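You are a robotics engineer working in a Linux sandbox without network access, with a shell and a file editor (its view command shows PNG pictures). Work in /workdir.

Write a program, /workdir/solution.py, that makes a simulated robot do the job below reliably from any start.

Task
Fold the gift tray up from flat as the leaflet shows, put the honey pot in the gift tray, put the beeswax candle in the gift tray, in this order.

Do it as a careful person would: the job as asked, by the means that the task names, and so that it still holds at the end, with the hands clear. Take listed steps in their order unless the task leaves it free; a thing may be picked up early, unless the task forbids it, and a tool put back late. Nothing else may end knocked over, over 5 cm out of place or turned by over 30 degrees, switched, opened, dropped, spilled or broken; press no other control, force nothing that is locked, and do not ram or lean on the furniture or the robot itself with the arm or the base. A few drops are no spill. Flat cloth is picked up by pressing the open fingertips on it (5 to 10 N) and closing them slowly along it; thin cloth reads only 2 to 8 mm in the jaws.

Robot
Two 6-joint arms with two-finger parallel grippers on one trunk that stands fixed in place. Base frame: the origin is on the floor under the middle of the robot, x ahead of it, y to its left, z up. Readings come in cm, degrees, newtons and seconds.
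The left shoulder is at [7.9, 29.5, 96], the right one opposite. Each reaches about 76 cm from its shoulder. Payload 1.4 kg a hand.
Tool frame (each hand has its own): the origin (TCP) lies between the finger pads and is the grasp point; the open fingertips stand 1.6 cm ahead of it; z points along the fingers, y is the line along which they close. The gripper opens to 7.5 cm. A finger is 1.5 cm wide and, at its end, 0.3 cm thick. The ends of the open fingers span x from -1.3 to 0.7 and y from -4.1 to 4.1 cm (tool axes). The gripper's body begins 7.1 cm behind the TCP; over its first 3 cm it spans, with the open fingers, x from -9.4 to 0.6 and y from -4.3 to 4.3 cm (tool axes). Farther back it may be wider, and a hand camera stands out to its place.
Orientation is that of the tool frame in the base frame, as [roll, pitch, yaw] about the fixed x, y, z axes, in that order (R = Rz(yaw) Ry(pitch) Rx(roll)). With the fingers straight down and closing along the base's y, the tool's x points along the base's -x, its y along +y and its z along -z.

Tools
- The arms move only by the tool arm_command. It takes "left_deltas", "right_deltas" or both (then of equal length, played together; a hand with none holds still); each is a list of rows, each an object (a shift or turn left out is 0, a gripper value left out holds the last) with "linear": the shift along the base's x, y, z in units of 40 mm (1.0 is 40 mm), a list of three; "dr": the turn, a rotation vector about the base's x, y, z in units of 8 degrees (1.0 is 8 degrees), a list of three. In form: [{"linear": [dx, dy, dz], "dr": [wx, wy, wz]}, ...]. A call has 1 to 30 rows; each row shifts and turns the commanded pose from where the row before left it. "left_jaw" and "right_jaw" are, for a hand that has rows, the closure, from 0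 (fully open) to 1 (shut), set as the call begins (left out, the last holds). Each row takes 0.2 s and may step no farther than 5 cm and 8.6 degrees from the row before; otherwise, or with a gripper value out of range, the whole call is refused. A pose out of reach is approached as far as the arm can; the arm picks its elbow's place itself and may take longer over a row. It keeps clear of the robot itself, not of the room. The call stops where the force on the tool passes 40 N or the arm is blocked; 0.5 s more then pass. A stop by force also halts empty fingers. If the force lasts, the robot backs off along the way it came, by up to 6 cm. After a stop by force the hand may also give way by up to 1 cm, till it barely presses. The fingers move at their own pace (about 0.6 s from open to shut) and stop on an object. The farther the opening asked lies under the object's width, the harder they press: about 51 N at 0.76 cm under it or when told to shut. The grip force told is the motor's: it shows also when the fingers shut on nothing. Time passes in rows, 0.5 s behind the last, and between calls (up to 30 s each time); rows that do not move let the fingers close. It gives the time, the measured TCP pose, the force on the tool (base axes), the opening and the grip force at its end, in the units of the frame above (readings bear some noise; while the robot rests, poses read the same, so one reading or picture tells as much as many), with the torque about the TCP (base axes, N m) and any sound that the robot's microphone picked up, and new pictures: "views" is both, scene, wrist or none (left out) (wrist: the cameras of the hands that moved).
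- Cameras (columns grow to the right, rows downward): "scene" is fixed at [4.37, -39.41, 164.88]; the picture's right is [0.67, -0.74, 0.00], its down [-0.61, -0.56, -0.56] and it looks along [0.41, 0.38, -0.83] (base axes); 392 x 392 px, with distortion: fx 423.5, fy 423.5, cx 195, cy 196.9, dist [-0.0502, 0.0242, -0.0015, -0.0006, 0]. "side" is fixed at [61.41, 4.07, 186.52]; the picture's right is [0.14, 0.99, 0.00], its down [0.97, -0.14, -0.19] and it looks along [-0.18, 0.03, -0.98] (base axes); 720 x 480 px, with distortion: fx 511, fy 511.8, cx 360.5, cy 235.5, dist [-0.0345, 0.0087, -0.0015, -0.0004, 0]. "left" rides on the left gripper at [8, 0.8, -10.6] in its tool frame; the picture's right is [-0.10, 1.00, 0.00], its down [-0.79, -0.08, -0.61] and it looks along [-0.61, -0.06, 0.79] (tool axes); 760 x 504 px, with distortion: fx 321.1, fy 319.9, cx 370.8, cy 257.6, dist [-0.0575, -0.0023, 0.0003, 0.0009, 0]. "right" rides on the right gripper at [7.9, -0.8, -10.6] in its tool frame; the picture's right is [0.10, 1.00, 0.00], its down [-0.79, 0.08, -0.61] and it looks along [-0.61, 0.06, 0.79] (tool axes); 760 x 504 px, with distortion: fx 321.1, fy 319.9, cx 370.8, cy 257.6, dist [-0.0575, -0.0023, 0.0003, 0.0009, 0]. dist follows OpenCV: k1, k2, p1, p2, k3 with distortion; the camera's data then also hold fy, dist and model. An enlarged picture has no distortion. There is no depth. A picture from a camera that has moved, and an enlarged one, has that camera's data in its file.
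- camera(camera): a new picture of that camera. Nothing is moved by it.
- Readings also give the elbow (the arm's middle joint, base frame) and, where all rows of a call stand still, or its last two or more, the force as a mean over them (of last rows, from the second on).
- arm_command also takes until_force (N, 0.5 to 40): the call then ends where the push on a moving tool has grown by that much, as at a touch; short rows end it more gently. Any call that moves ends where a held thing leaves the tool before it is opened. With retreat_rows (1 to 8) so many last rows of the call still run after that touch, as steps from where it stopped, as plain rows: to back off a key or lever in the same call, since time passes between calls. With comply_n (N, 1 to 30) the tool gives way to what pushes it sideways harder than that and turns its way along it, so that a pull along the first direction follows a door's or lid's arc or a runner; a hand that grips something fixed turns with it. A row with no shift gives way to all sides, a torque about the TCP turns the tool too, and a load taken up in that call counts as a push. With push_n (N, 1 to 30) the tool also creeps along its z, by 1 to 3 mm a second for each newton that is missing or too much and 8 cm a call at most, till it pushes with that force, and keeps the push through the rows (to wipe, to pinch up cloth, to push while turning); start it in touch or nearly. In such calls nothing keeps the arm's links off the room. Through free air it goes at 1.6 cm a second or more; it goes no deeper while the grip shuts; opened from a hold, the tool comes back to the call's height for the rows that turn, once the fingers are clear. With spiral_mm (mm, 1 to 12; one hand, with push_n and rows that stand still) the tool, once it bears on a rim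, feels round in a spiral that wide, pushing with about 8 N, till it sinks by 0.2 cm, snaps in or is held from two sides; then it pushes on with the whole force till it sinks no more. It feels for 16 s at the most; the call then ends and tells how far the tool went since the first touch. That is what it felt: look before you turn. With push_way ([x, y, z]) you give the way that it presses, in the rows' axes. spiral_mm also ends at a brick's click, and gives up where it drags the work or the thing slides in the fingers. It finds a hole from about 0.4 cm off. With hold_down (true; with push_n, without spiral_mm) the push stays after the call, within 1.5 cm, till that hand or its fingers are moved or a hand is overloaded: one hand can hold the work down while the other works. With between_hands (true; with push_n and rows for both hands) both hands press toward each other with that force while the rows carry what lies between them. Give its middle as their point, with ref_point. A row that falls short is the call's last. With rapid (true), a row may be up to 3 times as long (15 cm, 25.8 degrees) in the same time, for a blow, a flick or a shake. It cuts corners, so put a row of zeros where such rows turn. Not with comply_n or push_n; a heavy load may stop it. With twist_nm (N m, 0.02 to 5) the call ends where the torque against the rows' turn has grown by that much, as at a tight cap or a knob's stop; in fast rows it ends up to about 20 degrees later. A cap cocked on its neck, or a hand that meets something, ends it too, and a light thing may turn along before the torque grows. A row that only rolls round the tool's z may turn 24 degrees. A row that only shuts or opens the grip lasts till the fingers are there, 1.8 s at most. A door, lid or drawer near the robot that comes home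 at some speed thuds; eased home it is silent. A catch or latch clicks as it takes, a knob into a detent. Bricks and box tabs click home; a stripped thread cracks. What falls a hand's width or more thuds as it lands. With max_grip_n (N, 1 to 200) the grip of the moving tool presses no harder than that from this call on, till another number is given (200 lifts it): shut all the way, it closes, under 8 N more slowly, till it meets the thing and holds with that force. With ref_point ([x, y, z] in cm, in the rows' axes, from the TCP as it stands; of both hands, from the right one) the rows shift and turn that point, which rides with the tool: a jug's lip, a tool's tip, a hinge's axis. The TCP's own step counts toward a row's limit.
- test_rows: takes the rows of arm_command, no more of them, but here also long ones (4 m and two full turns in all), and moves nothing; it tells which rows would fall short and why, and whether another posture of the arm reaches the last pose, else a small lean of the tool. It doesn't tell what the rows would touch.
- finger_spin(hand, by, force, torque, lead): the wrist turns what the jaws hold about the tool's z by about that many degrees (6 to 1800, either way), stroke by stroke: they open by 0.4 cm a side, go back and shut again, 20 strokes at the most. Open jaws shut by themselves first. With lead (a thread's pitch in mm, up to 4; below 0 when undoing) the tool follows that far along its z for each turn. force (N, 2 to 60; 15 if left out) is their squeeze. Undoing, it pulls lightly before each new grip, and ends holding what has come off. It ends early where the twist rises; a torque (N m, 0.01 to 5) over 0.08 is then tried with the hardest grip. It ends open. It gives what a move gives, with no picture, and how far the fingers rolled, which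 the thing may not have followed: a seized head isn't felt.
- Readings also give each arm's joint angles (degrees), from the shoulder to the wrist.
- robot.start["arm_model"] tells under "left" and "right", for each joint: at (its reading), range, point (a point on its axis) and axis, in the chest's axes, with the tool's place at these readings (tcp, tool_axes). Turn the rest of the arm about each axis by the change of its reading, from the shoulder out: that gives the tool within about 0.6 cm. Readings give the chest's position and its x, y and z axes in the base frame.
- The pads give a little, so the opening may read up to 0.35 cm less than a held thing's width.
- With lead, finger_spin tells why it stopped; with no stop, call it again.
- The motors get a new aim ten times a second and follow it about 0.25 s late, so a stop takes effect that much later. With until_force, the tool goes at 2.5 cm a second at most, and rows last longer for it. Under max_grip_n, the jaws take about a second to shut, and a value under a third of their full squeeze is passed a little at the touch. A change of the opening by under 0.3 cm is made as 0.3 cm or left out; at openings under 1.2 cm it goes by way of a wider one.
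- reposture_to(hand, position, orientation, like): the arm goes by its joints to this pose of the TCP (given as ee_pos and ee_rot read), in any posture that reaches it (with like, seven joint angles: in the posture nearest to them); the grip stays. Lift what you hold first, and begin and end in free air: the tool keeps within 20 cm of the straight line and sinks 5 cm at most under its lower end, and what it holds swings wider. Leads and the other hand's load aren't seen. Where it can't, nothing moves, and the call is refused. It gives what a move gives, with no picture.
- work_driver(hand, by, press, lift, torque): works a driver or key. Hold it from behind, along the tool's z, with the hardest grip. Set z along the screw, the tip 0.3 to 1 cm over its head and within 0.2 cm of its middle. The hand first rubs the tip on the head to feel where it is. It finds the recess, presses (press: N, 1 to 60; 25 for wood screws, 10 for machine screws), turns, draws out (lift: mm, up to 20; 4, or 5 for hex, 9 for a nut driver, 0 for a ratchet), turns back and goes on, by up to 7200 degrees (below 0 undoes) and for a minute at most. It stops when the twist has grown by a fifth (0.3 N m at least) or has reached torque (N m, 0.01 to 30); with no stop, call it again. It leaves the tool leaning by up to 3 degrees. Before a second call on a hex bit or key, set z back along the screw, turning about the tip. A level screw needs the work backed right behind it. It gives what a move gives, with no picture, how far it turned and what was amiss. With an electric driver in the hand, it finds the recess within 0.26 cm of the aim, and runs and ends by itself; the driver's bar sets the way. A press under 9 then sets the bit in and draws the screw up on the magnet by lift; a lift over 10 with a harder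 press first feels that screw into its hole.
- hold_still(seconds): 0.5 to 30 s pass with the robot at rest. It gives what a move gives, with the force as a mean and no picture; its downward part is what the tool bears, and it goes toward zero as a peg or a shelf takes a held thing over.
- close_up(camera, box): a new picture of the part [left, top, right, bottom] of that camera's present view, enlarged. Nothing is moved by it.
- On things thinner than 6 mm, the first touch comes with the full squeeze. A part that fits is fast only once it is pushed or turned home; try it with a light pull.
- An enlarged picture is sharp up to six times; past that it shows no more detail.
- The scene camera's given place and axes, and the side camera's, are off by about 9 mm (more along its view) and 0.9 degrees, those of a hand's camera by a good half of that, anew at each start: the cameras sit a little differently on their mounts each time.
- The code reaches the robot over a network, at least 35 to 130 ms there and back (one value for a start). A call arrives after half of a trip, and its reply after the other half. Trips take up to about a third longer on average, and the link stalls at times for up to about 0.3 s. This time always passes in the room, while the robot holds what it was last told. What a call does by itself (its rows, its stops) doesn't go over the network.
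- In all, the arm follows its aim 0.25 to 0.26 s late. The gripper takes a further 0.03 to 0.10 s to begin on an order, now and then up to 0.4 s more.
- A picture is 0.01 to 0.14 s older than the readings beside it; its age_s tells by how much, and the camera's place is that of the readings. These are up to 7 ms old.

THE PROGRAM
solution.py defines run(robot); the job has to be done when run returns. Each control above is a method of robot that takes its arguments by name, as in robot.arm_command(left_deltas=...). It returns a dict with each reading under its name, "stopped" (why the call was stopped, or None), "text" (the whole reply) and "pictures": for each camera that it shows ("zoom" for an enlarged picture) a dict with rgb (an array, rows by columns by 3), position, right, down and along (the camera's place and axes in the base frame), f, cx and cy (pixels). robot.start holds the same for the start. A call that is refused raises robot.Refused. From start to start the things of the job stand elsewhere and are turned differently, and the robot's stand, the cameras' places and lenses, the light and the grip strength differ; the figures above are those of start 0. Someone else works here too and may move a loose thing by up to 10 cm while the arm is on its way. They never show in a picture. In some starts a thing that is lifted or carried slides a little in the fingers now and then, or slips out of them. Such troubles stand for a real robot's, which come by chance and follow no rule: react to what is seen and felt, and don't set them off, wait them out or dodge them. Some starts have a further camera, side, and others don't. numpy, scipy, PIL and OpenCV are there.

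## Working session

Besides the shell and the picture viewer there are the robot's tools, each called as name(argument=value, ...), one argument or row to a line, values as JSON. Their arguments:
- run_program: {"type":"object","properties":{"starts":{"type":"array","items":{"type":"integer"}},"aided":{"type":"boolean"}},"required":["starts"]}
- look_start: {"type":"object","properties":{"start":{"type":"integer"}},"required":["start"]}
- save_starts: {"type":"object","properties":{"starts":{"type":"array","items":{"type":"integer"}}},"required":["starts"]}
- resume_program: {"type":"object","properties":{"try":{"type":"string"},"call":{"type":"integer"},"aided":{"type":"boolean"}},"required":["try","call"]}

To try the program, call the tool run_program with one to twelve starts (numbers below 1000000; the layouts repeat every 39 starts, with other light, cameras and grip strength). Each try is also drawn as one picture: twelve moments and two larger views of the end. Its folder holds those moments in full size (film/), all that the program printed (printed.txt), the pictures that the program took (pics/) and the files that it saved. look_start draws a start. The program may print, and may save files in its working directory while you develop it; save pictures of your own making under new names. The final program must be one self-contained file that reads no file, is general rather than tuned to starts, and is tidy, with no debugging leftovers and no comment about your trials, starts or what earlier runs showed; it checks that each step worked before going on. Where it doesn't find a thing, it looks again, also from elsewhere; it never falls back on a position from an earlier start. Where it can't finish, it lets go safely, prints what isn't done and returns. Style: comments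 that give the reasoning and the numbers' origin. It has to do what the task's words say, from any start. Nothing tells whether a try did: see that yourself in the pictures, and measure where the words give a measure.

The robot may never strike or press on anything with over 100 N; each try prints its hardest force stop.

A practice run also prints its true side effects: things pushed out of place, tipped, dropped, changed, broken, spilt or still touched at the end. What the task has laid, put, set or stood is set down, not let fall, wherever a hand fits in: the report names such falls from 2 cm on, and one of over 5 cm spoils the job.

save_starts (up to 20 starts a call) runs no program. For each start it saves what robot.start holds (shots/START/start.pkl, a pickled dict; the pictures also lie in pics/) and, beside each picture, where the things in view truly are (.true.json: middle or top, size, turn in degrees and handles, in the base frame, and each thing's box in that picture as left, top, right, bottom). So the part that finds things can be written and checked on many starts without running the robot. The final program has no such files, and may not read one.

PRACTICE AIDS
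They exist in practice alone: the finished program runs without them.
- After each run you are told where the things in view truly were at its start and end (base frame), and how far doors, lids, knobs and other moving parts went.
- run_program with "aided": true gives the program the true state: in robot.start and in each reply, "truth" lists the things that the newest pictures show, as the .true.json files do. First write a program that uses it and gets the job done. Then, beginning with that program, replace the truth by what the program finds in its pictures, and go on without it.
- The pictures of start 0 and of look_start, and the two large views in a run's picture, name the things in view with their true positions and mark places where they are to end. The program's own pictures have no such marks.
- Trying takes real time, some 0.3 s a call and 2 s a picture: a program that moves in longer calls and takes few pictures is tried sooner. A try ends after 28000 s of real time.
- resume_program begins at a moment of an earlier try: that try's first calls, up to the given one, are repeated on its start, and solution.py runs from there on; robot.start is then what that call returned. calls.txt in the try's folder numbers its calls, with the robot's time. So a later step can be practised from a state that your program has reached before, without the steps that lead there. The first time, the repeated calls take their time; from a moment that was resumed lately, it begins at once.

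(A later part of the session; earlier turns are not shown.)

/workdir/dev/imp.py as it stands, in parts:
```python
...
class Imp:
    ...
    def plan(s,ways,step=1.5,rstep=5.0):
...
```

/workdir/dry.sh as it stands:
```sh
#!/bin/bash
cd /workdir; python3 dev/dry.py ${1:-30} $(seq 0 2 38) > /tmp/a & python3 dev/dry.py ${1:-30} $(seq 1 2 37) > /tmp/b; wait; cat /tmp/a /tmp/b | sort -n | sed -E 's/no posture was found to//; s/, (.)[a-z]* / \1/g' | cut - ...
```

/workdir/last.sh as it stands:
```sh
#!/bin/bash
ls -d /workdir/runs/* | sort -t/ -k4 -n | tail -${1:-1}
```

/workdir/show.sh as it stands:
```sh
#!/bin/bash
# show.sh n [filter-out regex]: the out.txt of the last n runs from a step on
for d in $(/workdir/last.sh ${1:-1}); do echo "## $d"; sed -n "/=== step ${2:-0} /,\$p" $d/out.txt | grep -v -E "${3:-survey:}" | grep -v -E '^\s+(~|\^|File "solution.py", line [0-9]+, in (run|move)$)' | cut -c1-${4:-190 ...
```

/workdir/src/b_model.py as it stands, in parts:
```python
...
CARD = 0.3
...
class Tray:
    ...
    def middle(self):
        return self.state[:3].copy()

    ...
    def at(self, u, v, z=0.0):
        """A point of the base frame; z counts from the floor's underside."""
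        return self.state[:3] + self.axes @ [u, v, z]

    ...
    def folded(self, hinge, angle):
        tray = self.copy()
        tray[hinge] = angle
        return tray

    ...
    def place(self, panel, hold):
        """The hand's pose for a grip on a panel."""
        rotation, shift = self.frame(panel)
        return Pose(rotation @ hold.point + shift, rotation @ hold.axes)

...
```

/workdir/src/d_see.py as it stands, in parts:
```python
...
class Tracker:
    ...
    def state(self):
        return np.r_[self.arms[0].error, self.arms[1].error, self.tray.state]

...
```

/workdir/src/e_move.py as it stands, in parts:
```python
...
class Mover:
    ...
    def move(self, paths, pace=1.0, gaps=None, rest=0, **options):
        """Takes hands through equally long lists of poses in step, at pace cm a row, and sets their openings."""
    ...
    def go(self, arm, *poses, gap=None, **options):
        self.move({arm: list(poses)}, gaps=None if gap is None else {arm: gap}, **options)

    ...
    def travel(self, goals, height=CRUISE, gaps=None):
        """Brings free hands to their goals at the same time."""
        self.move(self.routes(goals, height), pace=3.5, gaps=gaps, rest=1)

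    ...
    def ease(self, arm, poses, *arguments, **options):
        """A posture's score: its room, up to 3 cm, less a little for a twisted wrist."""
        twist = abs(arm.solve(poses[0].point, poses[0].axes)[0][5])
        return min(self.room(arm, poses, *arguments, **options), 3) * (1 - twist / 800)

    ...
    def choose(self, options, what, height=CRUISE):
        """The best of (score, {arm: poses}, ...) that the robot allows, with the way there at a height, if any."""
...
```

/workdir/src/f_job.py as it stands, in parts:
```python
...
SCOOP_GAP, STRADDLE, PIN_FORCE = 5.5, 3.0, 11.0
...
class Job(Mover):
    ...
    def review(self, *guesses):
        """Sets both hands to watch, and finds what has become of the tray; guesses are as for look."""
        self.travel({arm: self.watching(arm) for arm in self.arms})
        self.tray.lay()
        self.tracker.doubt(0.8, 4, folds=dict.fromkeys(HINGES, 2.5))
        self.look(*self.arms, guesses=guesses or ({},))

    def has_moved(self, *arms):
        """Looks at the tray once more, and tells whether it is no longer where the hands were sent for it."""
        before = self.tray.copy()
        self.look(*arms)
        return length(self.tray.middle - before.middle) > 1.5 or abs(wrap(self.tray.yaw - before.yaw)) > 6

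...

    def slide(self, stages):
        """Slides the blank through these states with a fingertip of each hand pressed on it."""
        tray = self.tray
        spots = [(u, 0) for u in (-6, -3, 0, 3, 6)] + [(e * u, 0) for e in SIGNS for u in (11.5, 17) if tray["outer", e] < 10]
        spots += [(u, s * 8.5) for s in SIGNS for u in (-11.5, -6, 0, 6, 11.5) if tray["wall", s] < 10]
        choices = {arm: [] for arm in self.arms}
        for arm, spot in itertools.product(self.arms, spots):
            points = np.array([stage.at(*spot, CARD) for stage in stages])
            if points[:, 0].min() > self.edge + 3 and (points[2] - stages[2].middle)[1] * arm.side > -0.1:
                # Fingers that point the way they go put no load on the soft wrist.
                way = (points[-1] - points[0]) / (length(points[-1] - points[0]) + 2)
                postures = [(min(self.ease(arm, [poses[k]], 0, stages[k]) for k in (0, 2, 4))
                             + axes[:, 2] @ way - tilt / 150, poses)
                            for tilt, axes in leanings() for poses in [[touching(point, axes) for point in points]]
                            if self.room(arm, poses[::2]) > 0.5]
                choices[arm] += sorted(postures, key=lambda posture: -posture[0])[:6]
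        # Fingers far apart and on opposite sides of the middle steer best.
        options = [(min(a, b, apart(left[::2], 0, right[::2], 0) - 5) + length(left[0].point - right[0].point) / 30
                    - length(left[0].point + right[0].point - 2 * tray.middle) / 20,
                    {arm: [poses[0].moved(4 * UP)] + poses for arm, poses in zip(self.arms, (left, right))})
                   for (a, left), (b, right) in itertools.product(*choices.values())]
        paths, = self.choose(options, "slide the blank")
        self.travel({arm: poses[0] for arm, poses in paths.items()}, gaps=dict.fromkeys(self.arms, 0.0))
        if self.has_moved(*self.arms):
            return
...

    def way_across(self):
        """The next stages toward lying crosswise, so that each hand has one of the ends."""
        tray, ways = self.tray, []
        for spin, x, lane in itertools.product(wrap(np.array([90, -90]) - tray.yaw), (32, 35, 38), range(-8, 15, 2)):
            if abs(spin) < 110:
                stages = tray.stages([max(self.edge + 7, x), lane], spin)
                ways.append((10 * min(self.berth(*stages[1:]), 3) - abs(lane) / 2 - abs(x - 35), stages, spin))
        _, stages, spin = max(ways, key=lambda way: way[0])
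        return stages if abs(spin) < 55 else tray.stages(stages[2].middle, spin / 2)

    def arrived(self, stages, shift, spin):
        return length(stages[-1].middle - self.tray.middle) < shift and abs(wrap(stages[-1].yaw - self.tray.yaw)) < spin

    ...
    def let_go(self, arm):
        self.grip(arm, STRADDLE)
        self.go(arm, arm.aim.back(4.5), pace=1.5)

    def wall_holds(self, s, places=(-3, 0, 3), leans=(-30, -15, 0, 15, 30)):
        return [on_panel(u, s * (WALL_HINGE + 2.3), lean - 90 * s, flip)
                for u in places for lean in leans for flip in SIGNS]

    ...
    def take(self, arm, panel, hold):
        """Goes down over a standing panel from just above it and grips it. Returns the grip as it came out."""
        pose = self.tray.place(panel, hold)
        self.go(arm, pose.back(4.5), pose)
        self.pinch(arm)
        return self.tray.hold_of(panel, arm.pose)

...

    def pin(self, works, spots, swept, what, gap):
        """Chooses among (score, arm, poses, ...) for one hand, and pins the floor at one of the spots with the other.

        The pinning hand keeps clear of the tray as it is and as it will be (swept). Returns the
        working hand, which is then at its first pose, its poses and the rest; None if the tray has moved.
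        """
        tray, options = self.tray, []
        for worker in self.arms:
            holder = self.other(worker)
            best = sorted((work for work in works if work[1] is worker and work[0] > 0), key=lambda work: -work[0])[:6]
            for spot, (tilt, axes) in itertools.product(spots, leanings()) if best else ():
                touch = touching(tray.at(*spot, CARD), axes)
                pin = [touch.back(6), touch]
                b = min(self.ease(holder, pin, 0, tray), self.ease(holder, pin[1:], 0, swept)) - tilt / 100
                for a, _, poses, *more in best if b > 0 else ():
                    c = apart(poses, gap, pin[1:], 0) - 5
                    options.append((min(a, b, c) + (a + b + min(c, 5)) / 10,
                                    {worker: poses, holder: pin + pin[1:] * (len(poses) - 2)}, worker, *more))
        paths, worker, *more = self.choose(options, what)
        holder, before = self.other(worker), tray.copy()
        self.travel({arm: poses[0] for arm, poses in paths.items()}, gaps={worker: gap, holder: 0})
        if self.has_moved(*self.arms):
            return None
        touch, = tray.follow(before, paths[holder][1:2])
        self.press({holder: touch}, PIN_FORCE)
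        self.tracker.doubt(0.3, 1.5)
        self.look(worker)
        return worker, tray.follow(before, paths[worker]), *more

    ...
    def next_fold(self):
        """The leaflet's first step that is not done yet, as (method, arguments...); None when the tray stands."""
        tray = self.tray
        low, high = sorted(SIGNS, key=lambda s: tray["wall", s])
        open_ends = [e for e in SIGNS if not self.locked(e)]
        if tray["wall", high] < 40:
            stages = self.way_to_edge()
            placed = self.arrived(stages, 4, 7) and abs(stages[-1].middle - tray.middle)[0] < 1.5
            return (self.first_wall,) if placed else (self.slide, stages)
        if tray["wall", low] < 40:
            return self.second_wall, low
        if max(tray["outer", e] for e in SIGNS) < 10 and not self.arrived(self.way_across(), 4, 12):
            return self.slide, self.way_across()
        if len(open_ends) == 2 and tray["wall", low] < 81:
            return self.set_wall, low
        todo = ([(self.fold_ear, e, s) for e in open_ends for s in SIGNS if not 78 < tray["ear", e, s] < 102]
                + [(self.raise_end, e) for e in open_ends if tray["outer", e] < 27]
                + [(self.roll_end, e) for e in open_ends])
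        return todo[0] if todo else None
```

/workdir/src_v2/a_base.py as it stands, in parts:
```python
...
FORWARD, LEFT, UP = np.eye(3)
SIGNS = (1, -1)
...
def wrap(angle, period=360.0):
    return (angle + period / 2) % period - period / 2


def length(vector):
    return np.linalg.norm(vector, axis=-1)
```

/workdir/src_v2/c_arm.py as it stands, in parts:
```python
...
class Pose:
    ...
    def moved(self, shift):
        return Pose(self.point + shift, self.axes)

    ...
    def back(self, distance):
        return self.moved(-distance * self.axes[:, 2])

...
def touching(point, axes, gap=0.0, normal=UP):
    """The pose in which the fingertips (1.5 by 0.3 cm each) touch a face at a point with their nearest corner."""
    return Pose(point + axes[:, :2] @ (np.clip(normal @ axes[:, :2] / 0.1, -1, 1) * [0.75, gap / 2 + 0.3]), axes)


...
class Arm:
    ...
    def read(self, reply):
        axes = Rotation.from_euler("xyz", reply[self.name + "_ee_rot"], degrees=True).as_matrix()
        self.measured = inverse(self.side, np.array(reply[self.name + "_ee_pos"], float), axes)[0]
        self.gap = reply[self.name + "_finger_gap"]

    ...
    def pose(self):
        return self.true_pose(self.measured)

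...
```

```bash
cd /workdir && ./show.sh 1 4 'withdraw|review:|let_go|test' 170
```

```text
## /workdir/runs/030_start3
=== step 4 call 91 t114
>>> slide []
   choose slide the blank 540 best 2.9 took 2.4 [] l cam135 tilt14 way-45 r cam-136 tilt14 way90
98 t120 slide:1060 l 50.5,0.2,4.5 off -0.5,-0.0,-0.2 1° gap 0.0
98 t120 slide:1060 r 27.3,0.1,4.5 off -0.4,-0.3,-0.1 1° gap 0.0
100 fit1 l ok 83/84 m7 (32.9,-0.3,0.0) y3.4 W62/63 E1/1/0/0 O1/0/0/1/0/0 | T (31.6,-0.7,0.0) y2.0 W63/64 E0/1/1/1
100 fit2 r ok 135/170 m14 (32.8,-0.1,0.0) y3.2 W62/64 E0/-1/0/-3 O1/0/0/1/-1/-1
101 t122 press:827 l 50.5,0.2,1.3 off -0.1,-0.1,0.2 1° gap 0.0
101 t122 press:827 r 27.3,0.1,1.3 off -0.2,-0.2,0.0 0° gap 0.0
102 t123 press:828 l 50.5,0.2,0.5 off -0.5,0.1,-0.0 1° gap 0.0 F [ 0.  0. -4.]
102 t123 press:828 r 27.3,0.1,0.5 off -0.3,-0.4,0.1 1° gap 0.0 F [ 0.  0. -4.]
104 t127 slide:1076 l 46.6,12.2,0.5 off 0.4,-1.3,-0.3 3° gap 0.0 F [ 0.  0. -4.]
104 t127 slide:1076 r 29.9,-3.8,0.5 off -0.8,0.9,0.1 2° gap 0.0 F [ 0.  0. -4.]
106 fit3 l ok 97/112 m7 (33.5,0.1,0.0) y19.7 W63/63 E0/-1/0/-3 O0/0/1/1/-1/-1 | T (32.4,-0.9,0.0) y19.0 W63/64 E0/1/1/1
106 fit4 r ok 106/143 m2 (33.7,-0.1,0.0) y19.8 W63/63 E0/-1/1/-2 O0/0/1/0/0/0
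108 t130 slide:1076 l 40.0,16.6,0.5 off 0.9,-1.0,-0.3 3° gap 0.0 F [ 0.  0. -4.]
108 t130 slide:1076 r 32.3,-5.2,0.5 off -1.3,0.5,0.1 3° gap 0.0 F [ 0.  0. -4.]
110 fit5 l ok 50/62 m4 (35.0,-1.0,0.0) y21.2 W63/63 E0/-1/1/-2 O0/0/1/0/0/0 | T (33.8,-2.1,0.0) y20.0 W63/64 E0/1/1/1
110 fit6 r ok 103/140 m1 (35.0,-1.3,-0.0) y21.3 W63/63 E0/-1/1/-2 O0/0/1/0/0/0
112 t133 slide:1076 l 30.7,18.1,0.5 off 0.1,0.2,-0.2 1° gap 0.0 F [ 0.  0. -4.]
112 t133 slide:1076 r 33.1,-4.9,0.5 off -1.9,0.1,0.0 4° gap 0.0 F [ 0.  0. -4.]
114 fit7 l ok 84/99 m4 (34.3,-1.3,0.0) y24.8 W64/63 E0/-1/1/-2 O0/0/1/0/0/0 | T (33.9,-2.2,0.0) y20.0 W63/64 E0/1/1/1
114 fit8 r ok 100/138 m9 (34.7,-1.3,0.0) y23.5 W63/63 E0/-1/1/-2 O0/0/1/0/0/0
115 t135 slide:1080 l 30.9,18.4,6.2 off 0.2,0.1,0.1 0° gap 0.0
115 t135 slide:1080 r 31.2,-4.8,6.5 off -0.1,0.2,-0.1 1° gap 0.0
117 fit9 l ok 136/149 m2 (35.2,-1.6,0.0) y20.9 W64/63 E0/-1/1/-2 O0/0/1/0/0/0
117 fit10 r ok 139/156 m7 (35.1,-1.6,0.0) y21.1 W64/63 E0/-1/1/-2
<<< (35.1,-1.6,0.0) y21.1 W64/63 E0/-1/1/-2 | T (33.9,-2.2,0.0) y20.0 W63/64 E0/1/1/1
=== step 5 call 117 t135
>>> slide []
   choose slide the blank 540 best 2.9 took 2.9 [] l cam134 tilt14 way0 r cam-90 tilt14 way0
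119 t141 slide:1060 l 51.7,4.2,4.5 off -0.3,0.0,-0.0 1° gap 0.0
119 t141 slide:1060 r 29.8,-3.7,4.4 off -0.4,-0.4,-0.2 1° gap 0.0
121 fit11 l ok 87/88 m3 (35.0,-1.6,0.0) y21.1 W64/63 E0/-1/1/-2
121 fit12 r ok 158/203 m7 (35.0,-1.5,0.0) y21.2 W64/63 E0/-1/1/-2 O0/0/1/0/0/0
122 t143 press:827 l 51.7,4.2,1.3 off 0.0,-0.1,0.3 0° gap 0.0
122 t143 press:827 r 29.8,-3.7,1.2 off -0.3,-0.3,-0.0 1° gap 0.0
123 t144 press:828 l 51.7,4.2,0.5 off -0.4,0.2,-0.1 1° gap 0.0 F [ 0.  0. -4.]
123 t144 press:828 r 29.8,-3.7,0.4 off -0.5,-0.5,0.1 1° gap 0.0 F [ 0.  0. -4.]
125 t147 slide:1076 l 45.5,13.4,0.5 off 0.5,-1.0,-0.2 2° gap 0.0 F [ 0.  0. -4.]
125 t147 slide:1076 r 32.0,-5.5,0.4 off -1.1,0.8,0.1 2° gap 0.0 F [ 0.  0. -4.]
127 fit13 l ok 87/94 m3 (35.4,-0.8,-0.0) y32.5 W64/63 E0/-1/1/-2 O0/0/1/0/0/0 | T (34.3,-1.5,0.0) y32.0 W63/63 E0/1/1/1
127 fit14 r ok 133/183 m1 (35.5,-0.9,-0.0) y32.5 W64/63 E0/-1/1/-2 O0/0/1/0/0/-1
129 t150 slide:1076 l 38.7,16.3,0.5 off 1.2,-0.5,-0.3 2° gap 0.0 F [ 0.  0. -4.]
129 t150 slide:1076 r 33.6,-6.5,0.4 off -1.4,0.8,0.1 3° gap 0.0 F [ 0.  0. -4.]
131 fit15 l ok 73/99 m4 (36.0,-1.5,-0.0) y38.6 W64/63 E0/-1/1/-2 O0/0/1/0/0/-1 | T (34.9,-2.0,0.0) y38.0 W59/63 E-1/1/1/1
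131 fit16 r ok 125/171 m1 (36.1,-1.4,-0.0) y38.9 W64/63 E0/-1/1/-2 O0/0/1/0/0/-1
133 t153 slide:1076 l 32.4,16.9,0.5 off 0.9,-0.3,-0.2 2° gap 0.0 F [ 0.  0. -4.]
133 t153 slide:1076 r 34.1,-6.4,0.4 off -1.4,0.5,0.1 3° gap 0.0 F [ 0.  0. -4.]
135 fit17 l ok 78/106 m5 (35.8,-1.9,-0.0) y41.1 W63/63 E0/-1/1/-2 O0/0/1/0/0/-1 | T (35.2,-2.1,0.0) y38.0 W59/63 E-1/1/1/1
135 fit18 r ok 115/173 m4 (36.1,-1.6,-0.0) y40.5 W63/63 E0/-1/1/-2 O0/0/1/0/0/-1
137 t155 slide:1080 l 33.3,16.6,6.2 off 0.2,0.2,-0.0 0° gap 0.0
137 t155 slide:1080 r 32.6,-5.8,6.5 off -0.1,0.1,0.0 0° gap 0.0
139 fit19 l ok 131/155 m8 (36.3,-1.2,-0.0) y39.8 W63/63 E0/-1/1/-2 O0/0/1/0/0/-1
139 fit20 r ok 150/205 m5 (36.3,-1.3,-0.0) y39.7 W63/63 E0/-1/1/-2 O0/0/1/0/0/-1
<<< (36.3,-1.3,-0.0) y39.7 W63/63 E0/-1/1/-2 O0/0/1/0/0/-1 | T (35.2,-2.1,0.0) y38.0 W59/63 E-1/1/1/1
=== step 6 call 139 t155
>>> slide []
   choose slide the blank 720 best 3.6 took 3.6 [] l cam180 tilt0 way0 r cam-90 tilt14 way0
141 t160 slide:1060 l 45.1,6.1,4.3 off -0.2,0.3,-0.1 1° gap 0.0
141 t160 slide:1060 r 27.7,-8.6,4.4 off -0.4,-0.5,-0.3 1° gap 0.0
143 fit21 l ok 78/96 m12 (36.2,-1.3,0.0) y39.6 W63/63 E0/-1/1/-2 O0/0/1/0/0/-1
143 fit22 r ok 157/194 m6 (36.2,-1.3,0.0) y39.6 W63/63 E0/-1/1/-2 O0/0/1/0/0/-1
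144 t162 press:827 l 45.1,6.1,1.1 off 0.1,0.1,0.2 0° gap 0.0
144 t162 press:827 r 27.7,-8.6,1.2 off -0.3,-0.4,-0.1 1° gap 0.0
145 t164 press:828 l 45.1,6.1,0.3 off -0.2,0.3,-0.1 1° gap 0.0 F [ 0.  0. -4.]
145 t164 press:828 r 27.7,-8.6,0.4 off -0.5,-0.6,0.1 1° gap 0.0 F [ 0.  0. -4.]
147 t167 slide:1076 l 35.0,11.6,0.3 off 1.7,-0.8,0.1 4° gap 0.0 F [ 0.  0. -4.]
147 t167 slide:1076 r 35.3,-11.2,0.4 off -2.2,-0.0,0.0 4° gap 0.0 F [ 0.  0. -4.]
149 fit23 l BAD 45/127 m4 (35.4,-0.4,0.0) y74.9 W63/63 E0/-1/1/-2 O0/0/1/0/0/-1 | T (35.8,-1.0,0.0) y62.0 W59/63 E-5/1/1/1 O0/0/0/0/1/0
149 fit24 r ok 121/145 m4 (36.9,-0.3,0.0) y63.2 W63/63 E0/-1/1/-2 O0/0/1/0/0/-1
149 fit25 l ok 92/113 m2 (36.8,-0.4,-0.0) y63.1 W63/63 E0/-1/1/-2 O0/0/1/0/0/-1
151 t170 slide:1076 l 28.0,9.9,0.3 off 2.3,-0.2,0.2 4° gap 0.0 F [ 0.  0. -4.]
151 t170 slide:1076 r 38.5,-10.3,0.4 off -2.3,-0.8,0.0 5° gap 0.0 F [ 0.  0. -4.]
153 fit26 l ok 91/122 m2 (34.6,-0.0,-0.0) y86.0 W62/63 E0/-1/1/-2 O0/0/1/0/0/-1 | T (34.0,-0.3,0.0) y86.0 W59/63 E-4/1/1/1 O0/0/0/0/1/0
153 fit27 r ok 91/134 m2 (34.9,0.2,-0.0) y86.9 W62/63 E0/-2/1/-2 O0/0/1/0/0/-1
   !! 154 ['right hand out of reach, approached as far as the arm can=row 2 (row 2: the arm would meet the other arm; short by 2.0 cm and 1.0 degrees)']
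154 t171 slide:1080 l 30.7,9.7,2.4 off 0.0,0.0,0.0 0° gap 0.0
154 t171 slide:1080 r 35.9,-11.2,0.6 off 0.0,0.0,0.0 0° gap 0.0
Traceback (most recent call last):
  File "solution.py", line 1080, in slide
    self.move({arm: [arm.pose, arm.pose.moved(6 * UP)] for arm in self.arms}, pace=2.5, rest=1)
<run_path>.Failed: a move ended early (right hand out of reach, approached as far as the arm can)
```

```bash
cd /workdir && python3 - <<'E'
def sub(f,a,b):
    s=open(f).read(); assert s.count(a)==1,(f,a,s.count(a)); open(f,'w').write(s.replace(a,b))
f='src/f_job.py'
s=open(f).read()
a=s.index('    def slide('); b=s.index('        # Fingers far apart')
s=s[:a]+'''    def slide(self, stages):
        """Slides the flat blank through these states with a fingertip of each hand pressed on it."""
        tray = self.tray
        choices = {arm: [] for arm in self.arms}
        for arm, (u, v) in itertools.product(self.arms, itertools.product((-11.5, -6, 0, 6, 11.5), (-8.5, 0, 8.5))):
            points = np.array([stage.at(u, v, CARD) for stage in stages])
            if points[:, 0].min() > self.edge + 3 and (points[2] - stages[2].middle)[1] * arm.side > 4:
                # Fingers that point the way they go put no load on the soft wrist.
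                way = (points[-1] - points[0]) / (length(points[-1] - points[0]) + 2)
                postures = [(self.ease(arm, poses[::2]) + axes[:, 2] @ way - tilt / 150, poses)
                            for tilt, axes in leanings() for poses in [[touching(point, axes) for point in points]]]
                choices[arm] += sorted(postures, key=lambda posture: -posture[0])[:4]
'''+s[b:]
s=s.replace('''        self.move({arm: [arm.pose, arm.pose.moved(6 * UP)] for arm in self.arms}, pace=2.5, rest=1)
''','''        self.move({arm: [arm.pose.moved(UP), arm.pose.moved([0, 2 * arm.side, 6])] for arm in self.arms}, pace=2.5, rest=1)
''')
a=s.index('    def way_across('); b=s.index('    def arrived(')
s=s[:a]+s[b:]
a=s.index('    def pin(')
s=s[:a]+'''    def ways_across(self):
        """(score, stages) of the best ways to lie crosswise, turning either way, so that each hand has one end."""
        tray, ways = self.tray, []
        for spin in wrap(np.array([90, -90]) - tray.yaw):
            plans = [tray.stages([max(self.edge + 7, x), lane], spin) for x in (32, 35, 38) for lane in range(-8, 15, 2)]
            ways += [max(((min(self.berth(*plan[1:]), 3) - abs(plan[-1].middle[1]) / 20 - abs(plan[-1].middle[0] - 35) / 10,
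                           plan) for plan in plans), key=lambda way: way[0])] if abs(spin) < 110 else []
        return ways

    def turn_across(self):
        """Drags the tray round by a wall; where the wrist can't do all of the turn, half of it is done."""
        tray, options = self.tray, []
        for (berth, stages), count, s, upright in itertools.product(self.ways_across(), (5, 3), SIGNS, (0, 1)):
            wall = "wall", s
            held = [stage.folded(wall, max(tray[wall], 85 * upright)) for stage in stages[:count]]
            for arm, hold in itertools.product(self.arms, self.wall_holds(s, (0,))):
                poses = [stage.place(wall, hold) for stage in [tray, *held[::2], stages[count - 1]]]
                poses = [poses[0].back(4.5)] + poses + [poses[-1].back(4.5)]
                room = min(self.ease(arm, poses, STRADDLE), berth, 1.5)
                options.append((room * count + berth, {arm: poses}, arm, wall, hold, held))
        paths, arm, wall, hold, held = self.choose([option for option in options if option[0] > 3], "turn the tray")
        self.travel({arm: paths[arm][0]}, gaps={arm: STRADDLE})
        if self.has_moved(*self.arms):
            return
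        hold = self.take(arm, wall, hold)
        self.go(arm, *[stage.place(wall, hold).moved(0.7 * UP) for stage in [tray, *held[1:]]])
        tray.state[:6] = held[-1].state[:6]
        self.go(arm, tray.place(wall, hold), pace=0.5)
        self.let_go(arm)
        self.review()

'''+s[a:]
s=s.replace('''        if max(tray["outer", e] for e in SIGNS) < 10 and not self.arrived(self.way_across(), 4, 12):
            return self.slide, self.way_across()
''','''        if open_ends and not any(self.arrived(stages, 5, 15) for _, stages in self.ways_across()):
            return (self.turn_across,)
''')
open(f,'w').write(s)
E
time ./dry.sh 8
```

```text
0 e29 (36,2) ok | slide 3.0 s3.5 s4.3 t3.4 t8.4 t10.3 p2.7 p2.5 | 184s cpu 3s
1 e22 (35,0) ok | slide 3.7 s3.3 s4.3 t3.5 t7.5 t10.5 p3.1 p2.7 | 178s cpu 3s
2 e14 (35,0) ok | slide 3.9 s3.5 s2.3 t2.3 t7.5 t10.5 p3.1 p2.7 | 183s cpu 3s
3 e22 (35,0) ok | slide 3.9 s3.3 s4.3 t3.5 t7.5 t10.5 p3.1 p2.7 | 179s cpu 3s
4 e23 (35,0) ok | slide 3.8 s3.4 s4.3 t3.5 t7.5 t10.5 p3.1 p2.7 | 180s cpu 3s
5 e19 (35,4) ok | slide 4.0 s3.3 s4.3 t2.2 t7.3 t10.3 p3.1 p2.7 | 182s cpu 3s
6 e32 (39,0) ok | slide 3.7 s3.3 s4.2 t3.4 t7.1 t10.1 p3.1 p2.7 | 184s cpu 3s
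7 e23 (35,8) ok | slide 3.9 s3.2 s4.3 t3.4 t8.1 p3.0 p2.6 f2.0 | 201s cpu 3s
8 e28 (35,0) ok | slide 3.2 s4.3 t3.5 t10.5 p3.1 p2.7 f2.6 f2.0 | 218s cpu 3s
9 e24 (35,0) ok | slide 3.6 s3.4 s4.3 t3.5 t7.5 t10.5 p3.1 p2.7 | 178s cpu 3s
10 e28 (35,0) ok | slide 3.4 s4.3 t3.5 t10.5 p3.1 p2.7 f2.6 f2.0 | 214s cpu 3s
11 e27 (35,0) ok | slide 3.6 s3.2 s4.3 t3.5 t10.5 p3.1 p2.7 f2.6 | 199s cpu 3s
12 e27 (35,0) ok | slide 3.9 s3.2 s4.3 t3.5 t10.5 p3.1 p2.7 f2.6 | 200s cpu 3s
13 e28 (36,0) ok | slide 2.9 s4.3 t3.4 t9.8 t10.4 p2.7 p2.5 f1.9 | 205s cpu 3s
14 e21 (32,0) ok | slide 3.5 s3.3 s4.3 t2.6 t9.1 p2.5 p2.8 f2.6 | 197s cpu 3s
15 e29 (36,0) ok | slide 3.4 s3.2 s4.3 t3.5 t10.4 p3.1 p2.7 f2.6 | 199s cpu 3s
16 e18 (35,4) ok | slide 3.8 s3.3 s4.1 t3.2 t7.3 t10.3 p3.1 p2.7 | 181s cpu 3s
17 e28 (35,0) ok | slide 3.7 s3.4 s4.3 t3.4 t10.5 p3.1 p2.7 f2.6 | 198s cpu 3s
18 e33 (40,0) ok | slide 3.5 s3.2 s4.2 t3.4 t7.0 t10.0 p3.1 p2.7 | 184s cpu 3s
19 e17 (35,0) ok | slide 4.0 s3.5 s4.0 t3.5 t7.5 t10.5 p3.1 p2.7 | 177s cpu 3s
20 e22 (35,0) ok | slide 3.5 s3.7 s3.3 s4.3 t3.5 t7.5 t10.5 p3.1 | 167s cpu 2s
21 e23 (35,0) ok | slide 3.9 s3.3 s4.3 t3.5 t7.5 t10.5 p3.1 p2.7 | 180s cpu 3s
22 e24 (35,0) ok | slide 4.0 s3.3 s4.3 t3.5 t7.5 t10.5 p3.1 p2.7 | 182s cpu 3s
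23 e16 (35,0) ok | slide 4.0 s3.2 s3.8 t3.0 t7.5 t10.5 p3.1 p2.7 | 185s cpu 3s
24 e34 (40,0) ok | slide 3.8 s3.3 s4.2 t3.4 t7.0 t9.9 p3.1 p2.7 | 187s cpu 3s
25 e17 (35,0) ok | slide 3.9 s3.4 s4.0 t3.0 t7.5 t10.5 p3.1 p2.7 | 180s cpu 3s
26 e19 (35,2) ok | slide 3.9 s3.7 s3.4 s4.3 t3.5 t7.4 t10.4 p3.1 | 166s cpu 2s
27 e24 (35,4) ok | slide 3.9 s3.4 s4.3 t3.5 t9.8 t10.2 p3.0 p2.5 | 186s cpu 3s
28 e32 (40,0) ok | slide 3.1 s3.1 s4.3 t3.4 t9.1 t10.1 p2.8 p2.5 | 188s cpu 3s
29 e34 (41,0) ok | slide 3.7 s3.3 s4.2 t3.4 t6.9 t9.9 p3.1 p2.7 | 186s cpu 3s
30 e28 (35,0) ok | slide 3.7 s3.3 s4.3 t3.5 t10.5 p3.1 p2.7 f2.6 | 203s cpu 3s
31 e34 (40,0) ok | slide 3.2 s3.3 s4.2 t3.5 t7.0 t9.9 p3.1 p2.7 | 185s cpu 3s
32 e24 (35,0) ok | slide 4.0 s3.4 s4.3 t3.5 t7.5 t10.5 p3.1 p2.7 | 182s cpu 3s
33 e25 (35,0) ok | slide 4.0 s3.2 s4.3 t3.5 t10.5 p3.1 p2.7 f2.6 | 200s cpu 3s
34 e33 (40,0) ok | slide 3.5 s3.3 s4.2 t3.4 t7.0 t10.0 p3.1 p2.7 | 187s cpu 3s
35 e28 (36,0) ok | slide 3.5 s3.3 s4.3 t3.5 t10.4 p3.1 p2.7 f2.6 | 198s cpu 3s
36 e22 (35,0) ok | slide 3.5 s3.6 s3.4 s4.3 t3.5 t7.5 t10.5 p3.1 | 167s cpu 2s
37 e28 (35,0) ok | slide 3.7 s3.2 s4.3 t3.5 t10.5 p3.1 p2.7 f2.6 | 198s cpu 3s
38 e28 (35,0) ok | slide 3.1 s4.3 t3.5 t10.5 p3.1 p2.7 f2.6 f2.0 | 218s cpu 3s
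real	0m56.439s
user	1m50.854s
sys	0m0.262s
```

```bash
cd /workdir && wc -l src/*.py && cat src/a_base.py src/b_model.py src/c_arm.py
```

```text
   50 src/a_base.py
  174 src/b_model.py
  154 src/c_arm.py
  328 src/d_see.py
  236 src/e_move.py
  457 src/f_job.py
 1399 total
import copy
import itertools

import cv2
import numpy as np
from scipy import ndimage
from scipy.spatial.transform import Rotation

# Lengths are in cm, angles in degrees, forces in N. TABLE is the top's nominal height: the
# calibration shifts each arm's frame until the flat blank lies at it.
TABLE = 74.0
FORWARD, LEFT, UP = np.eye(3)
SIGNS = (1, -1)


class Failed(Exception):
    """A step could not be done; the text says why."""


def sin(a):
    return np.sin(np.radians(a))


def cos(a):
    return np.cos(np.radians(a))


def angle_of(x, y):
    return np.degrees(np.arctan2(y, x))


def unit(azimuth):
    return np.array([cos(azimuth), sin(azimuth), 0.0])


def turn(vector):
    """Rotation matrix of a rotation vector in degrees."""
    return cv2.Rodrigues(np.radians(np.asarray(vector, float)))[0]


def turn_vector(matrix):
    return Rotation.from_matrix(matrix).as_rotvec(degrees=True)


def wrap(angle, period=360.0):
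    return (angle + period / 2) % period - period / 2


def length(vector):
    return np.linalg.norm(vector, axis=-1)


# ---------------------------------------------------------------- the tray's shape

# The blank as measured flat, in cm from the floor's middle: u runs along it, v across it.
CARD = 0.3
WALL_HINGE, WALL_EDGE = 5.65, 11.0
EAR_HINGE = 8.49
OUTER_HINGE, TOP_HINGE, INNER_HINGE, INNER_EDGE = 8.83, 14.14, 14.81, 20.0


def make_panels():
    """name -> (parent, hinge point, hinge axis, outline, cut edges as runs of corners)."""
    floor = [(8.8, 5.65), (-8.8, 5.65), (-8.8, -5.65), (8.8, -5.65)]
    panels = {"floor": (None, None, None, floor, [])}
    for s in SIGNS:
        wall = [(8.58, s * WALL_HINGE), (8.58, s * WALL_EDGE), (-8.58, s * WALL_EDGE), (-8.58, s * WALL_HINGE)]
        panels["wall", s] = ("floor", (0, s * WALL_HINGE), (s, 0), wall, [wall[1:3]])
        for e in SIGNS:
            ear = [(e * u, s * v) for u, v in ((8.58, 10.78), (11.3, 10.6), (13.8, 9.25), (13.8, 6.35),
                                               (13.45, 6.0), (8.58, 6.0))]
            panels["ear", e, s] = (("wall", s), (e * EAR_HINGE, 0), (0, -e), ear, [ear])
    for e in SIGNS:
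        parent = "floor"
        for name, u0, u1, v0, v1 in (("outer", OUTER_HINGE, TOP_HINGE, 5.8, 5.8),
                                     ("top", TOP_HINGE, INNER_HINGE, 5.4, 5.4),
                                     ("inner", INNER_HINGE, INNER_EDGE, 5.35, 5.13)):
            box = [(e * u0, v0), (e * u1, v1), (e * u1, -v1), (e * u0, -v0)]
            cuts = [] if name == "top" else [box[:2], box[2:]]
            if name == "inner":
                cuts += [[(e * u, v0), (e * u, v1)] for u, v0, v1 in (
                    (u1, -1.8, 1.8), (u1, 4.2, 5.1), (u1, -4.2, -5.1), (20.33, 2.2, 3.8), (20.33, -2.2, -3.8))]
            panels[name, e] = (parent, (e * u0, 0), (0, -e), box, cuts)
            parent = (name, e)
    return panels


PANELS = make_panels()
HINGES = [name for name in PANELS if name != "floor"]
RIMS = {name: np.concatenate([np.linspace([*a, 0], [*b, 0], int(length(np.subtract(a, b))) + 1, endpoint=False)
                              for a, b in zip(outline, outline[1:] + outline[:1])])
        for name, (_, _, _, outline, _) in PANELS.items()}


def make_edge_points(spacing=0.45):
    """Points along every cut edge and floor slot: panel number, place, direction out of the card."""
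    number, place, outward = [], [], []

    def add(k, a, b, inside):
        a, b = np.array(a), np.array(b)
        length = np.linalg.norm(b - a)
        normal = np.array([b[1] - a[1], a[0] - b[0]]) / length
        normal *= np.sign(normal @ (a - inside))
        count = int(length / spacing)
        for t in (np.arange(count) + 0.5) / max(count, 1):
            number.append(k)
            place.append([*(a + t * (b - a)), 0.0])
            outward.append([*normal, 0.0])

    for k, (_, _, _, outline, cuts) in enumerate(PANELS.values()):
        for run in cuts:
            for a, b in zip(run, run[1:]):
                add(k, a, b, np.mean(outline, 0))
    for e in SIGNS:
        for s in SIGNS:
            add(0, (e * 8.0, s * 1.9), (e * 8.0, s * 4.1), np.zeros(2))
            add(0, (e * 8.0, s * 1.8), (e * 8.46, s * 1.8), np.zeros(2))
            add(0, (e * 8.0, s * 4.17), (e * 8.46, s * 4.17), np.array([0, s * 9.0]))
    return np.array(number), np.array(place), np.array(outward)


EDGE_PANEL, EDGE_PLACE, EDGE_OUT = make_edge_points()


class Tray:
    """The tray's state as one vector: middle (3), lean (2), direction of u (1), then each crease's angle."""

    def __init__(self, state):
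        self.state = state

    @property
    def middle(self):
        return self.state[:3].copy()

    @property
    def yaw(self):
        return self.state[5]

    @property
    def axes(self):
        return turn([*self.state[3:5], 0]) @ turn(self.yaw * UP)

    def __getitem__(self, hinge):
        return self.state[6 + HINGES.index(hinge)]

    def __setitem__(self, hinge, angle):
        self.state[6 + HINGES.index(hinge)] = angle

    def copy(self):
        return Tray(self.state.copy())

    def at(self, u, v, z=0.0):
        """A point of the base frame; z counts from the floor's underside."""
        return self.state[:3] + self.axes @ [u, v, z]

    def local(self, point):
        return (point - self.state[:3]) @ self.axes

    def move(self, vector=np.zeros(3), about=np.zeros(3), shift=np.zeros(3)):
        """Turns the whole tray about a point, then shifts it."""
        axes = turn(vector) @ self.axes
        self.state[:3] = about + turn(vector) @ (self.state[:3] - about) + shift
        lean = np.cross(UP, axes[:, 2]) / np.sinc(np.arccos(min(axes[2, 2], 1.0)) / np.pi)
        self.state[3:5] = np.degrees(lean[:2])
        self.state[5] = angle_of(*(turn(-np.degrees(lean)) @ axes)[:2, 0])
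        return self

    def lay(self):
        self.state[2:5] = TABLE, 0.0, 0.0
        return self

    def folded(self, hinge, angle):
        tray = self.copy()
        tray[hinge] = angle
        return tray

    def frame(self, panel):
        return [part[1 + HINGES.index(panel)] for part in self.frames()]

    def place(self, panel, hold):
        """The hand's pose for a grip on a panel."""
        rotation, shift = self.frame(panel)
        return Pose(rotation @ hold.point + shift, rotation @ hold.axes)

    def face(self, panel, u, v):
        """A point of a panel's outer face (the blank's underside), and the direction out of that face."""
        rotation, shift = self.frame(panel)
        return rotation @ [u, v, -CARD / 2] + shift, -rotation[:, 2]

    def follow(self, before, poses):
        """Poses that were planned for the tray in an earlier place, carried along to this one."""
        spin = wrap(self.yaw - before.yaw) * UP
        return [pose.turned(spin, before.middle).moved(self.middle - before.middle) for pose in poses]

    def hold_of(self, panel, pose):
        """The grip that a hand in this pose has on a panel."""
        rotation, shift = self.frame(panel)
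        axes = rotation.T @ pose.axes
        return on_panel(*((pose.point - shift) @ rotation)[:2], angle_of(*axes[:2, 2]), np.sign(axes[2, 1]))

    def frames(self):
        """Each panel's rotation and shift, from the flat blank's middle plane into the base frame."""
        frames = {"floor": (self.axes, self.at(0, 0, CARD / 2))}
        for name, angle in zip(HINGES, self.state[6:]):
            parent, point, axis = PANELS[name][:3]
            point, fold = np.array([*point, 0.0]), turn(np.array([*axis, 0.0]) * angle)
            rotation, shift = frames[parent]
            frames[name] = (rotation @ fold, shift + rotation @ (point - fold @ point))
        return np.array([r for r, _ in frames.values()]), np.array([t for _, t in frames.values()])

    def outlines(self):
        """The corners of every panel in the base frame."""
        return [np.c_[panel[3], np.zeros(len(panel[3]))] @ rotation.T + shift
                for rotation, shift, panel in zip(*self.frames(), PANELS.values())]

    def rim(self, without=None):
        """Points along the panels' outlines."""
        return np.concatenate([RIMS[name] @ rotation.T + shift
                               for name, rotation, shift in zip(PANELS, *self.frames()) if name != without])

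    def stages(self, middle, spin):
        """Five states on the way to a place and through a turn about the vertical."""
        shift = np.array([*middle[:2], TABLE]) - self.middle
        return [self.copy().move(part * spin * UP, self.middle, part * shift) for part in np.linspace(0, 1, 5)]


# ---------------------------------------------------------------- the arms

DOWN = np.diag([-1.0, 1.0, -1.0])
TIP = np.array([0.0, 0.0, 1.7])
# Link lengths and ranges are those of the robot's arm_model, whose third joint never moves.
SHOULDER, WRIST = np.array([6.0, 30.0, 96.0]), np.array([4.4, 0.0, 16.63])
UPPER_ARM, FOREARM, FOREARM_BEND, HAND_LINK = 26.4, 25.224, 13.76, 7.4
RANGES = np.array([[-148, 173], [-88, 118], [FOREARM_BEND, 175], [-88, 88], [2, 178], [-118, 118]])
# Each joint is a spring (N m per degree) behind dry friction, which leaves it this many degrees short.
STIFFNESS = np.radians([80, 80, 80, 10, 10, 10])
LAG = np.array([0.3, 1.1, 0.85, 0.8, 0.75, 0.65])


class Pose:
    """The point between the fingertips, the tool's axes, and the force to press with there."""

    def __init__(self, point, axes, force=np.zeros(3)):
        self.point, self.axes, self.force = np.array(point, float), axes, np.array(force, float)

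    def moved(self, shift):
        return Pose(self.point + shift, self.axes)

    def turned(self, vector, about):
        rotation = turn(vector)
        return Pose(about + rotation @ (self.point - about), rotation @ self.axes)

    def back(self, distance):
        return self.moved(-distance * self.axes[:, 2])

    def pressing(self, force):
        return Pose(self.point, self.axes, force)

    def towards(self, other, part):
        return Pose(self.point + part * (other.point - self.point),
                    turn(part * turn_vector(other.axes @ self.axes.T)) @ self.axes,
                    self.force + part * (other.force - self.force))


def pointing(camera, tilt=0.0, way=0.0):
    """Tool axes with the camera at one azimuth and the fingers tilted from straight down toward another."""
    return turn(tilt * unit(way - 90)) @ turn((camera - 180) * UP) @ DOWN


def touching(point, axes, gap=0.0, normal=UP):
    """The pose in which the fingertips (1.5 by 0.3 cm each) touch a face at a point with their nearest corner."""
    return Pose(point + axes[:, :2] @ (np.clip(normal @ axes[:, :2] / 0.1, -1, 1) * [0.75, gap / 2 + 0.3]), axes)


def on_panel(u, v, heading, flip):
    """A grip on a panel, in the flat blank's axes: where the fingertips are and which way they point."""
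    return Pose([u, v, 0], np.c_[flip * unit(heading + 90), flip * UP, unit(heading)])


def forward(side, joints):
    """TCP and tool axes for six joint angles."""
    swing, pitch = turn(-side * joints[0] * UP), sum(joints[1:4]) - 180
    links = np.array([joints[1], joints[1] + joints[2] - FOREARM_BEND, pitch + 180])
    reach = np.array([UPPER_ARM, FOREARM, HAND_LINK])
    axes = swing @ turn(pitch * LEFT) @ turn(side * (joints[4] - 90) * FORWARD) @ turn(side * joints[5] * UP) @ DOWN
    wrist = SHOULDER * [1, side, 1] + swing @ [2 + reach @ sin(links), 0, reach @ cos(links)]
    return wrist + axes @ WRIST, axes


def inverse(side, tcp, axes):
    """Joint angles for tool poses (any number at once), and how many degrees they keep from their limits."""
    wrist = tcp - axes @ WRIST - SHOULDER * [1, side, 1]
    swing = angle_of(wrist[..., 0], wrist[..., 1])
    rows = np.moveaxis(axes @ DOWN, (-2, -1), (0, 1))
    outward, across = cos(swing) * rows[0] + sin(swing) * rows[1], cos(swing) * rows[1] - sin(swing) * rows[0]
    pitch = angle_of(rows[2, 2], outward[2])
    r = length(wrist[..., :2]) - 2 + HAND_LINK * sin(pitch)
    z = wrist[..., 2] + HAND_LINK * cos(pitch)
    span = np.hypot(r, z)
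    elbow = np.degrees(np.arccos(np.clip((span ** 2 - UPPER_ARM ** 2 - FOREARM ** 2) / (2 * UPPER_ARM * FOREARM), -1, 1)))
    lift = angle_of(z, r) - angle_of(UPPER_ARM + FOREARM * cos(elbow), FOREARM * sin(elbow))
    elbow = elbow + FOREARM_BEND
    joints = np.stack([-side * swing, lift, elbow, pitch + 180 - lift - elbow,
                       90 - side * np.degrees(np.arcsin(np.clip(across[2], -1, 1))),
                       side * angle_of(across[1], across[0])], -1)
    # Near full stretch the elbow's angle says little, so each cm of reach left counts as 5 degrees.
    spare = np.minimum(joints - RANGES[:, 0], RANGES[:, 1] - joints).min(-1)
    return joints, np.minimum(spare, 5 * (UPPER_ARM + FOREARM - span))


class Arm:
    """One arm: its calibration, what it was last told, and the commands that bring it to a pose."""

    def __init__(self, name, side, reply):
        self.name, self.side = name, side
        # Camera shift (3) and turn (3) on the hand, joint offsets (6), shift of the whole arm (3).
        self.error = np.zeros(15)
        self.read(reply)
        self.adopt(self.measured)
        picture = reply["pictures"][name]
        tcp, axes = forward(side, self.measured)
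        self.mount = (picture["position"] - tcp) @ axes, np.array([picture[k] for k in ("right", "down", "along")]) @ axes

    def read(self, reply):
        axes = Rotation.from_euler("xyz", reply[self.name + "_ee_rot"], degrees=True).as_matrix()
        self.measured = inverse(self.side, np.array(reply[self.name + "_ee_pos"], float), axes)[0]
        self.gap = reply[self.name + "_finger_gap"]

    def adopt(self, joints):
        """Takes these joint angles as what the robot now holds as its command."""
        self.planned, self.sent = joints.copy(), forward(self.side, joints)
        self.way, self.force = np.zeros(6), np.zeros(3)

    def true_pose(self, joints, error=None):
        error = self.error if error is None else error
        tcp, axes = forward(self.side, joints + error[6:12])
        return Pose(tcp + error[12:] + axes @ TIP, axes)

    @property
    def pose(self):
        return self.true_pose(self.measured)

    @property
    def aim(self):
        return self.true_pose(self.planned).pressing(self.force)

    def solve(self, points, axes):
        joints, spare = inverse(self.side, points - axes @ TIP - self.error[12:], axes)
        return joints - self.error[6:12], spare

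    def joints_in(self, view):
        """The joint readings at which a picture of this hand's camera was taken."""
        axes = view.axes.T @ self.mount[1]
        return inverse(self.side, view.position - axes @ self.mount[0], axes)[0]

    def place_camera(self, view, hand, error):
        view.position = hand.point + hand.axes @ (self.mount[0] + error[:3] - TIP)
        view.axes = self.mount[1] @ (hand.axes @ turn(error[3:6])).T

    def command(self, pose):
        """The TCP pose to ask for: ahead by each joint's lag, and by the spring travel that gives the force."""
        joints, spare = self.solve(pose.point, pose.axes)
        if spare < 0:
            raise Failed(f"the {self.name} hand cannot reach")
        self.way = np.clip(self.way + (joints - self.planned) / 0.1, -1, 1)
        self.planned, self.force = joints, pose.force
        ahead = joints + LAG * self.way
        if pose.force.any():
            here = self.true_pose(joints).point
            levers = np.array([self.true_pose(joints + step).point - here for step in 0.01 * np.eye(6)])
            ahead += levers / np.radians(0.01) / 100 @ pose.force / STIFFNESS
        return forward(self.side, ahead)


def row(start, end, part=1.0):
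    """One row of arm_command: that part of the way between two TCP poses, in its units of 4 cm and 8 degrees."""
    return {"linear": (part * (end[0] - start[0]) / 4).tolist(),
            "dr": (part * turn_vector(end[1] @ start[1].T) / 8).tolist()}
```

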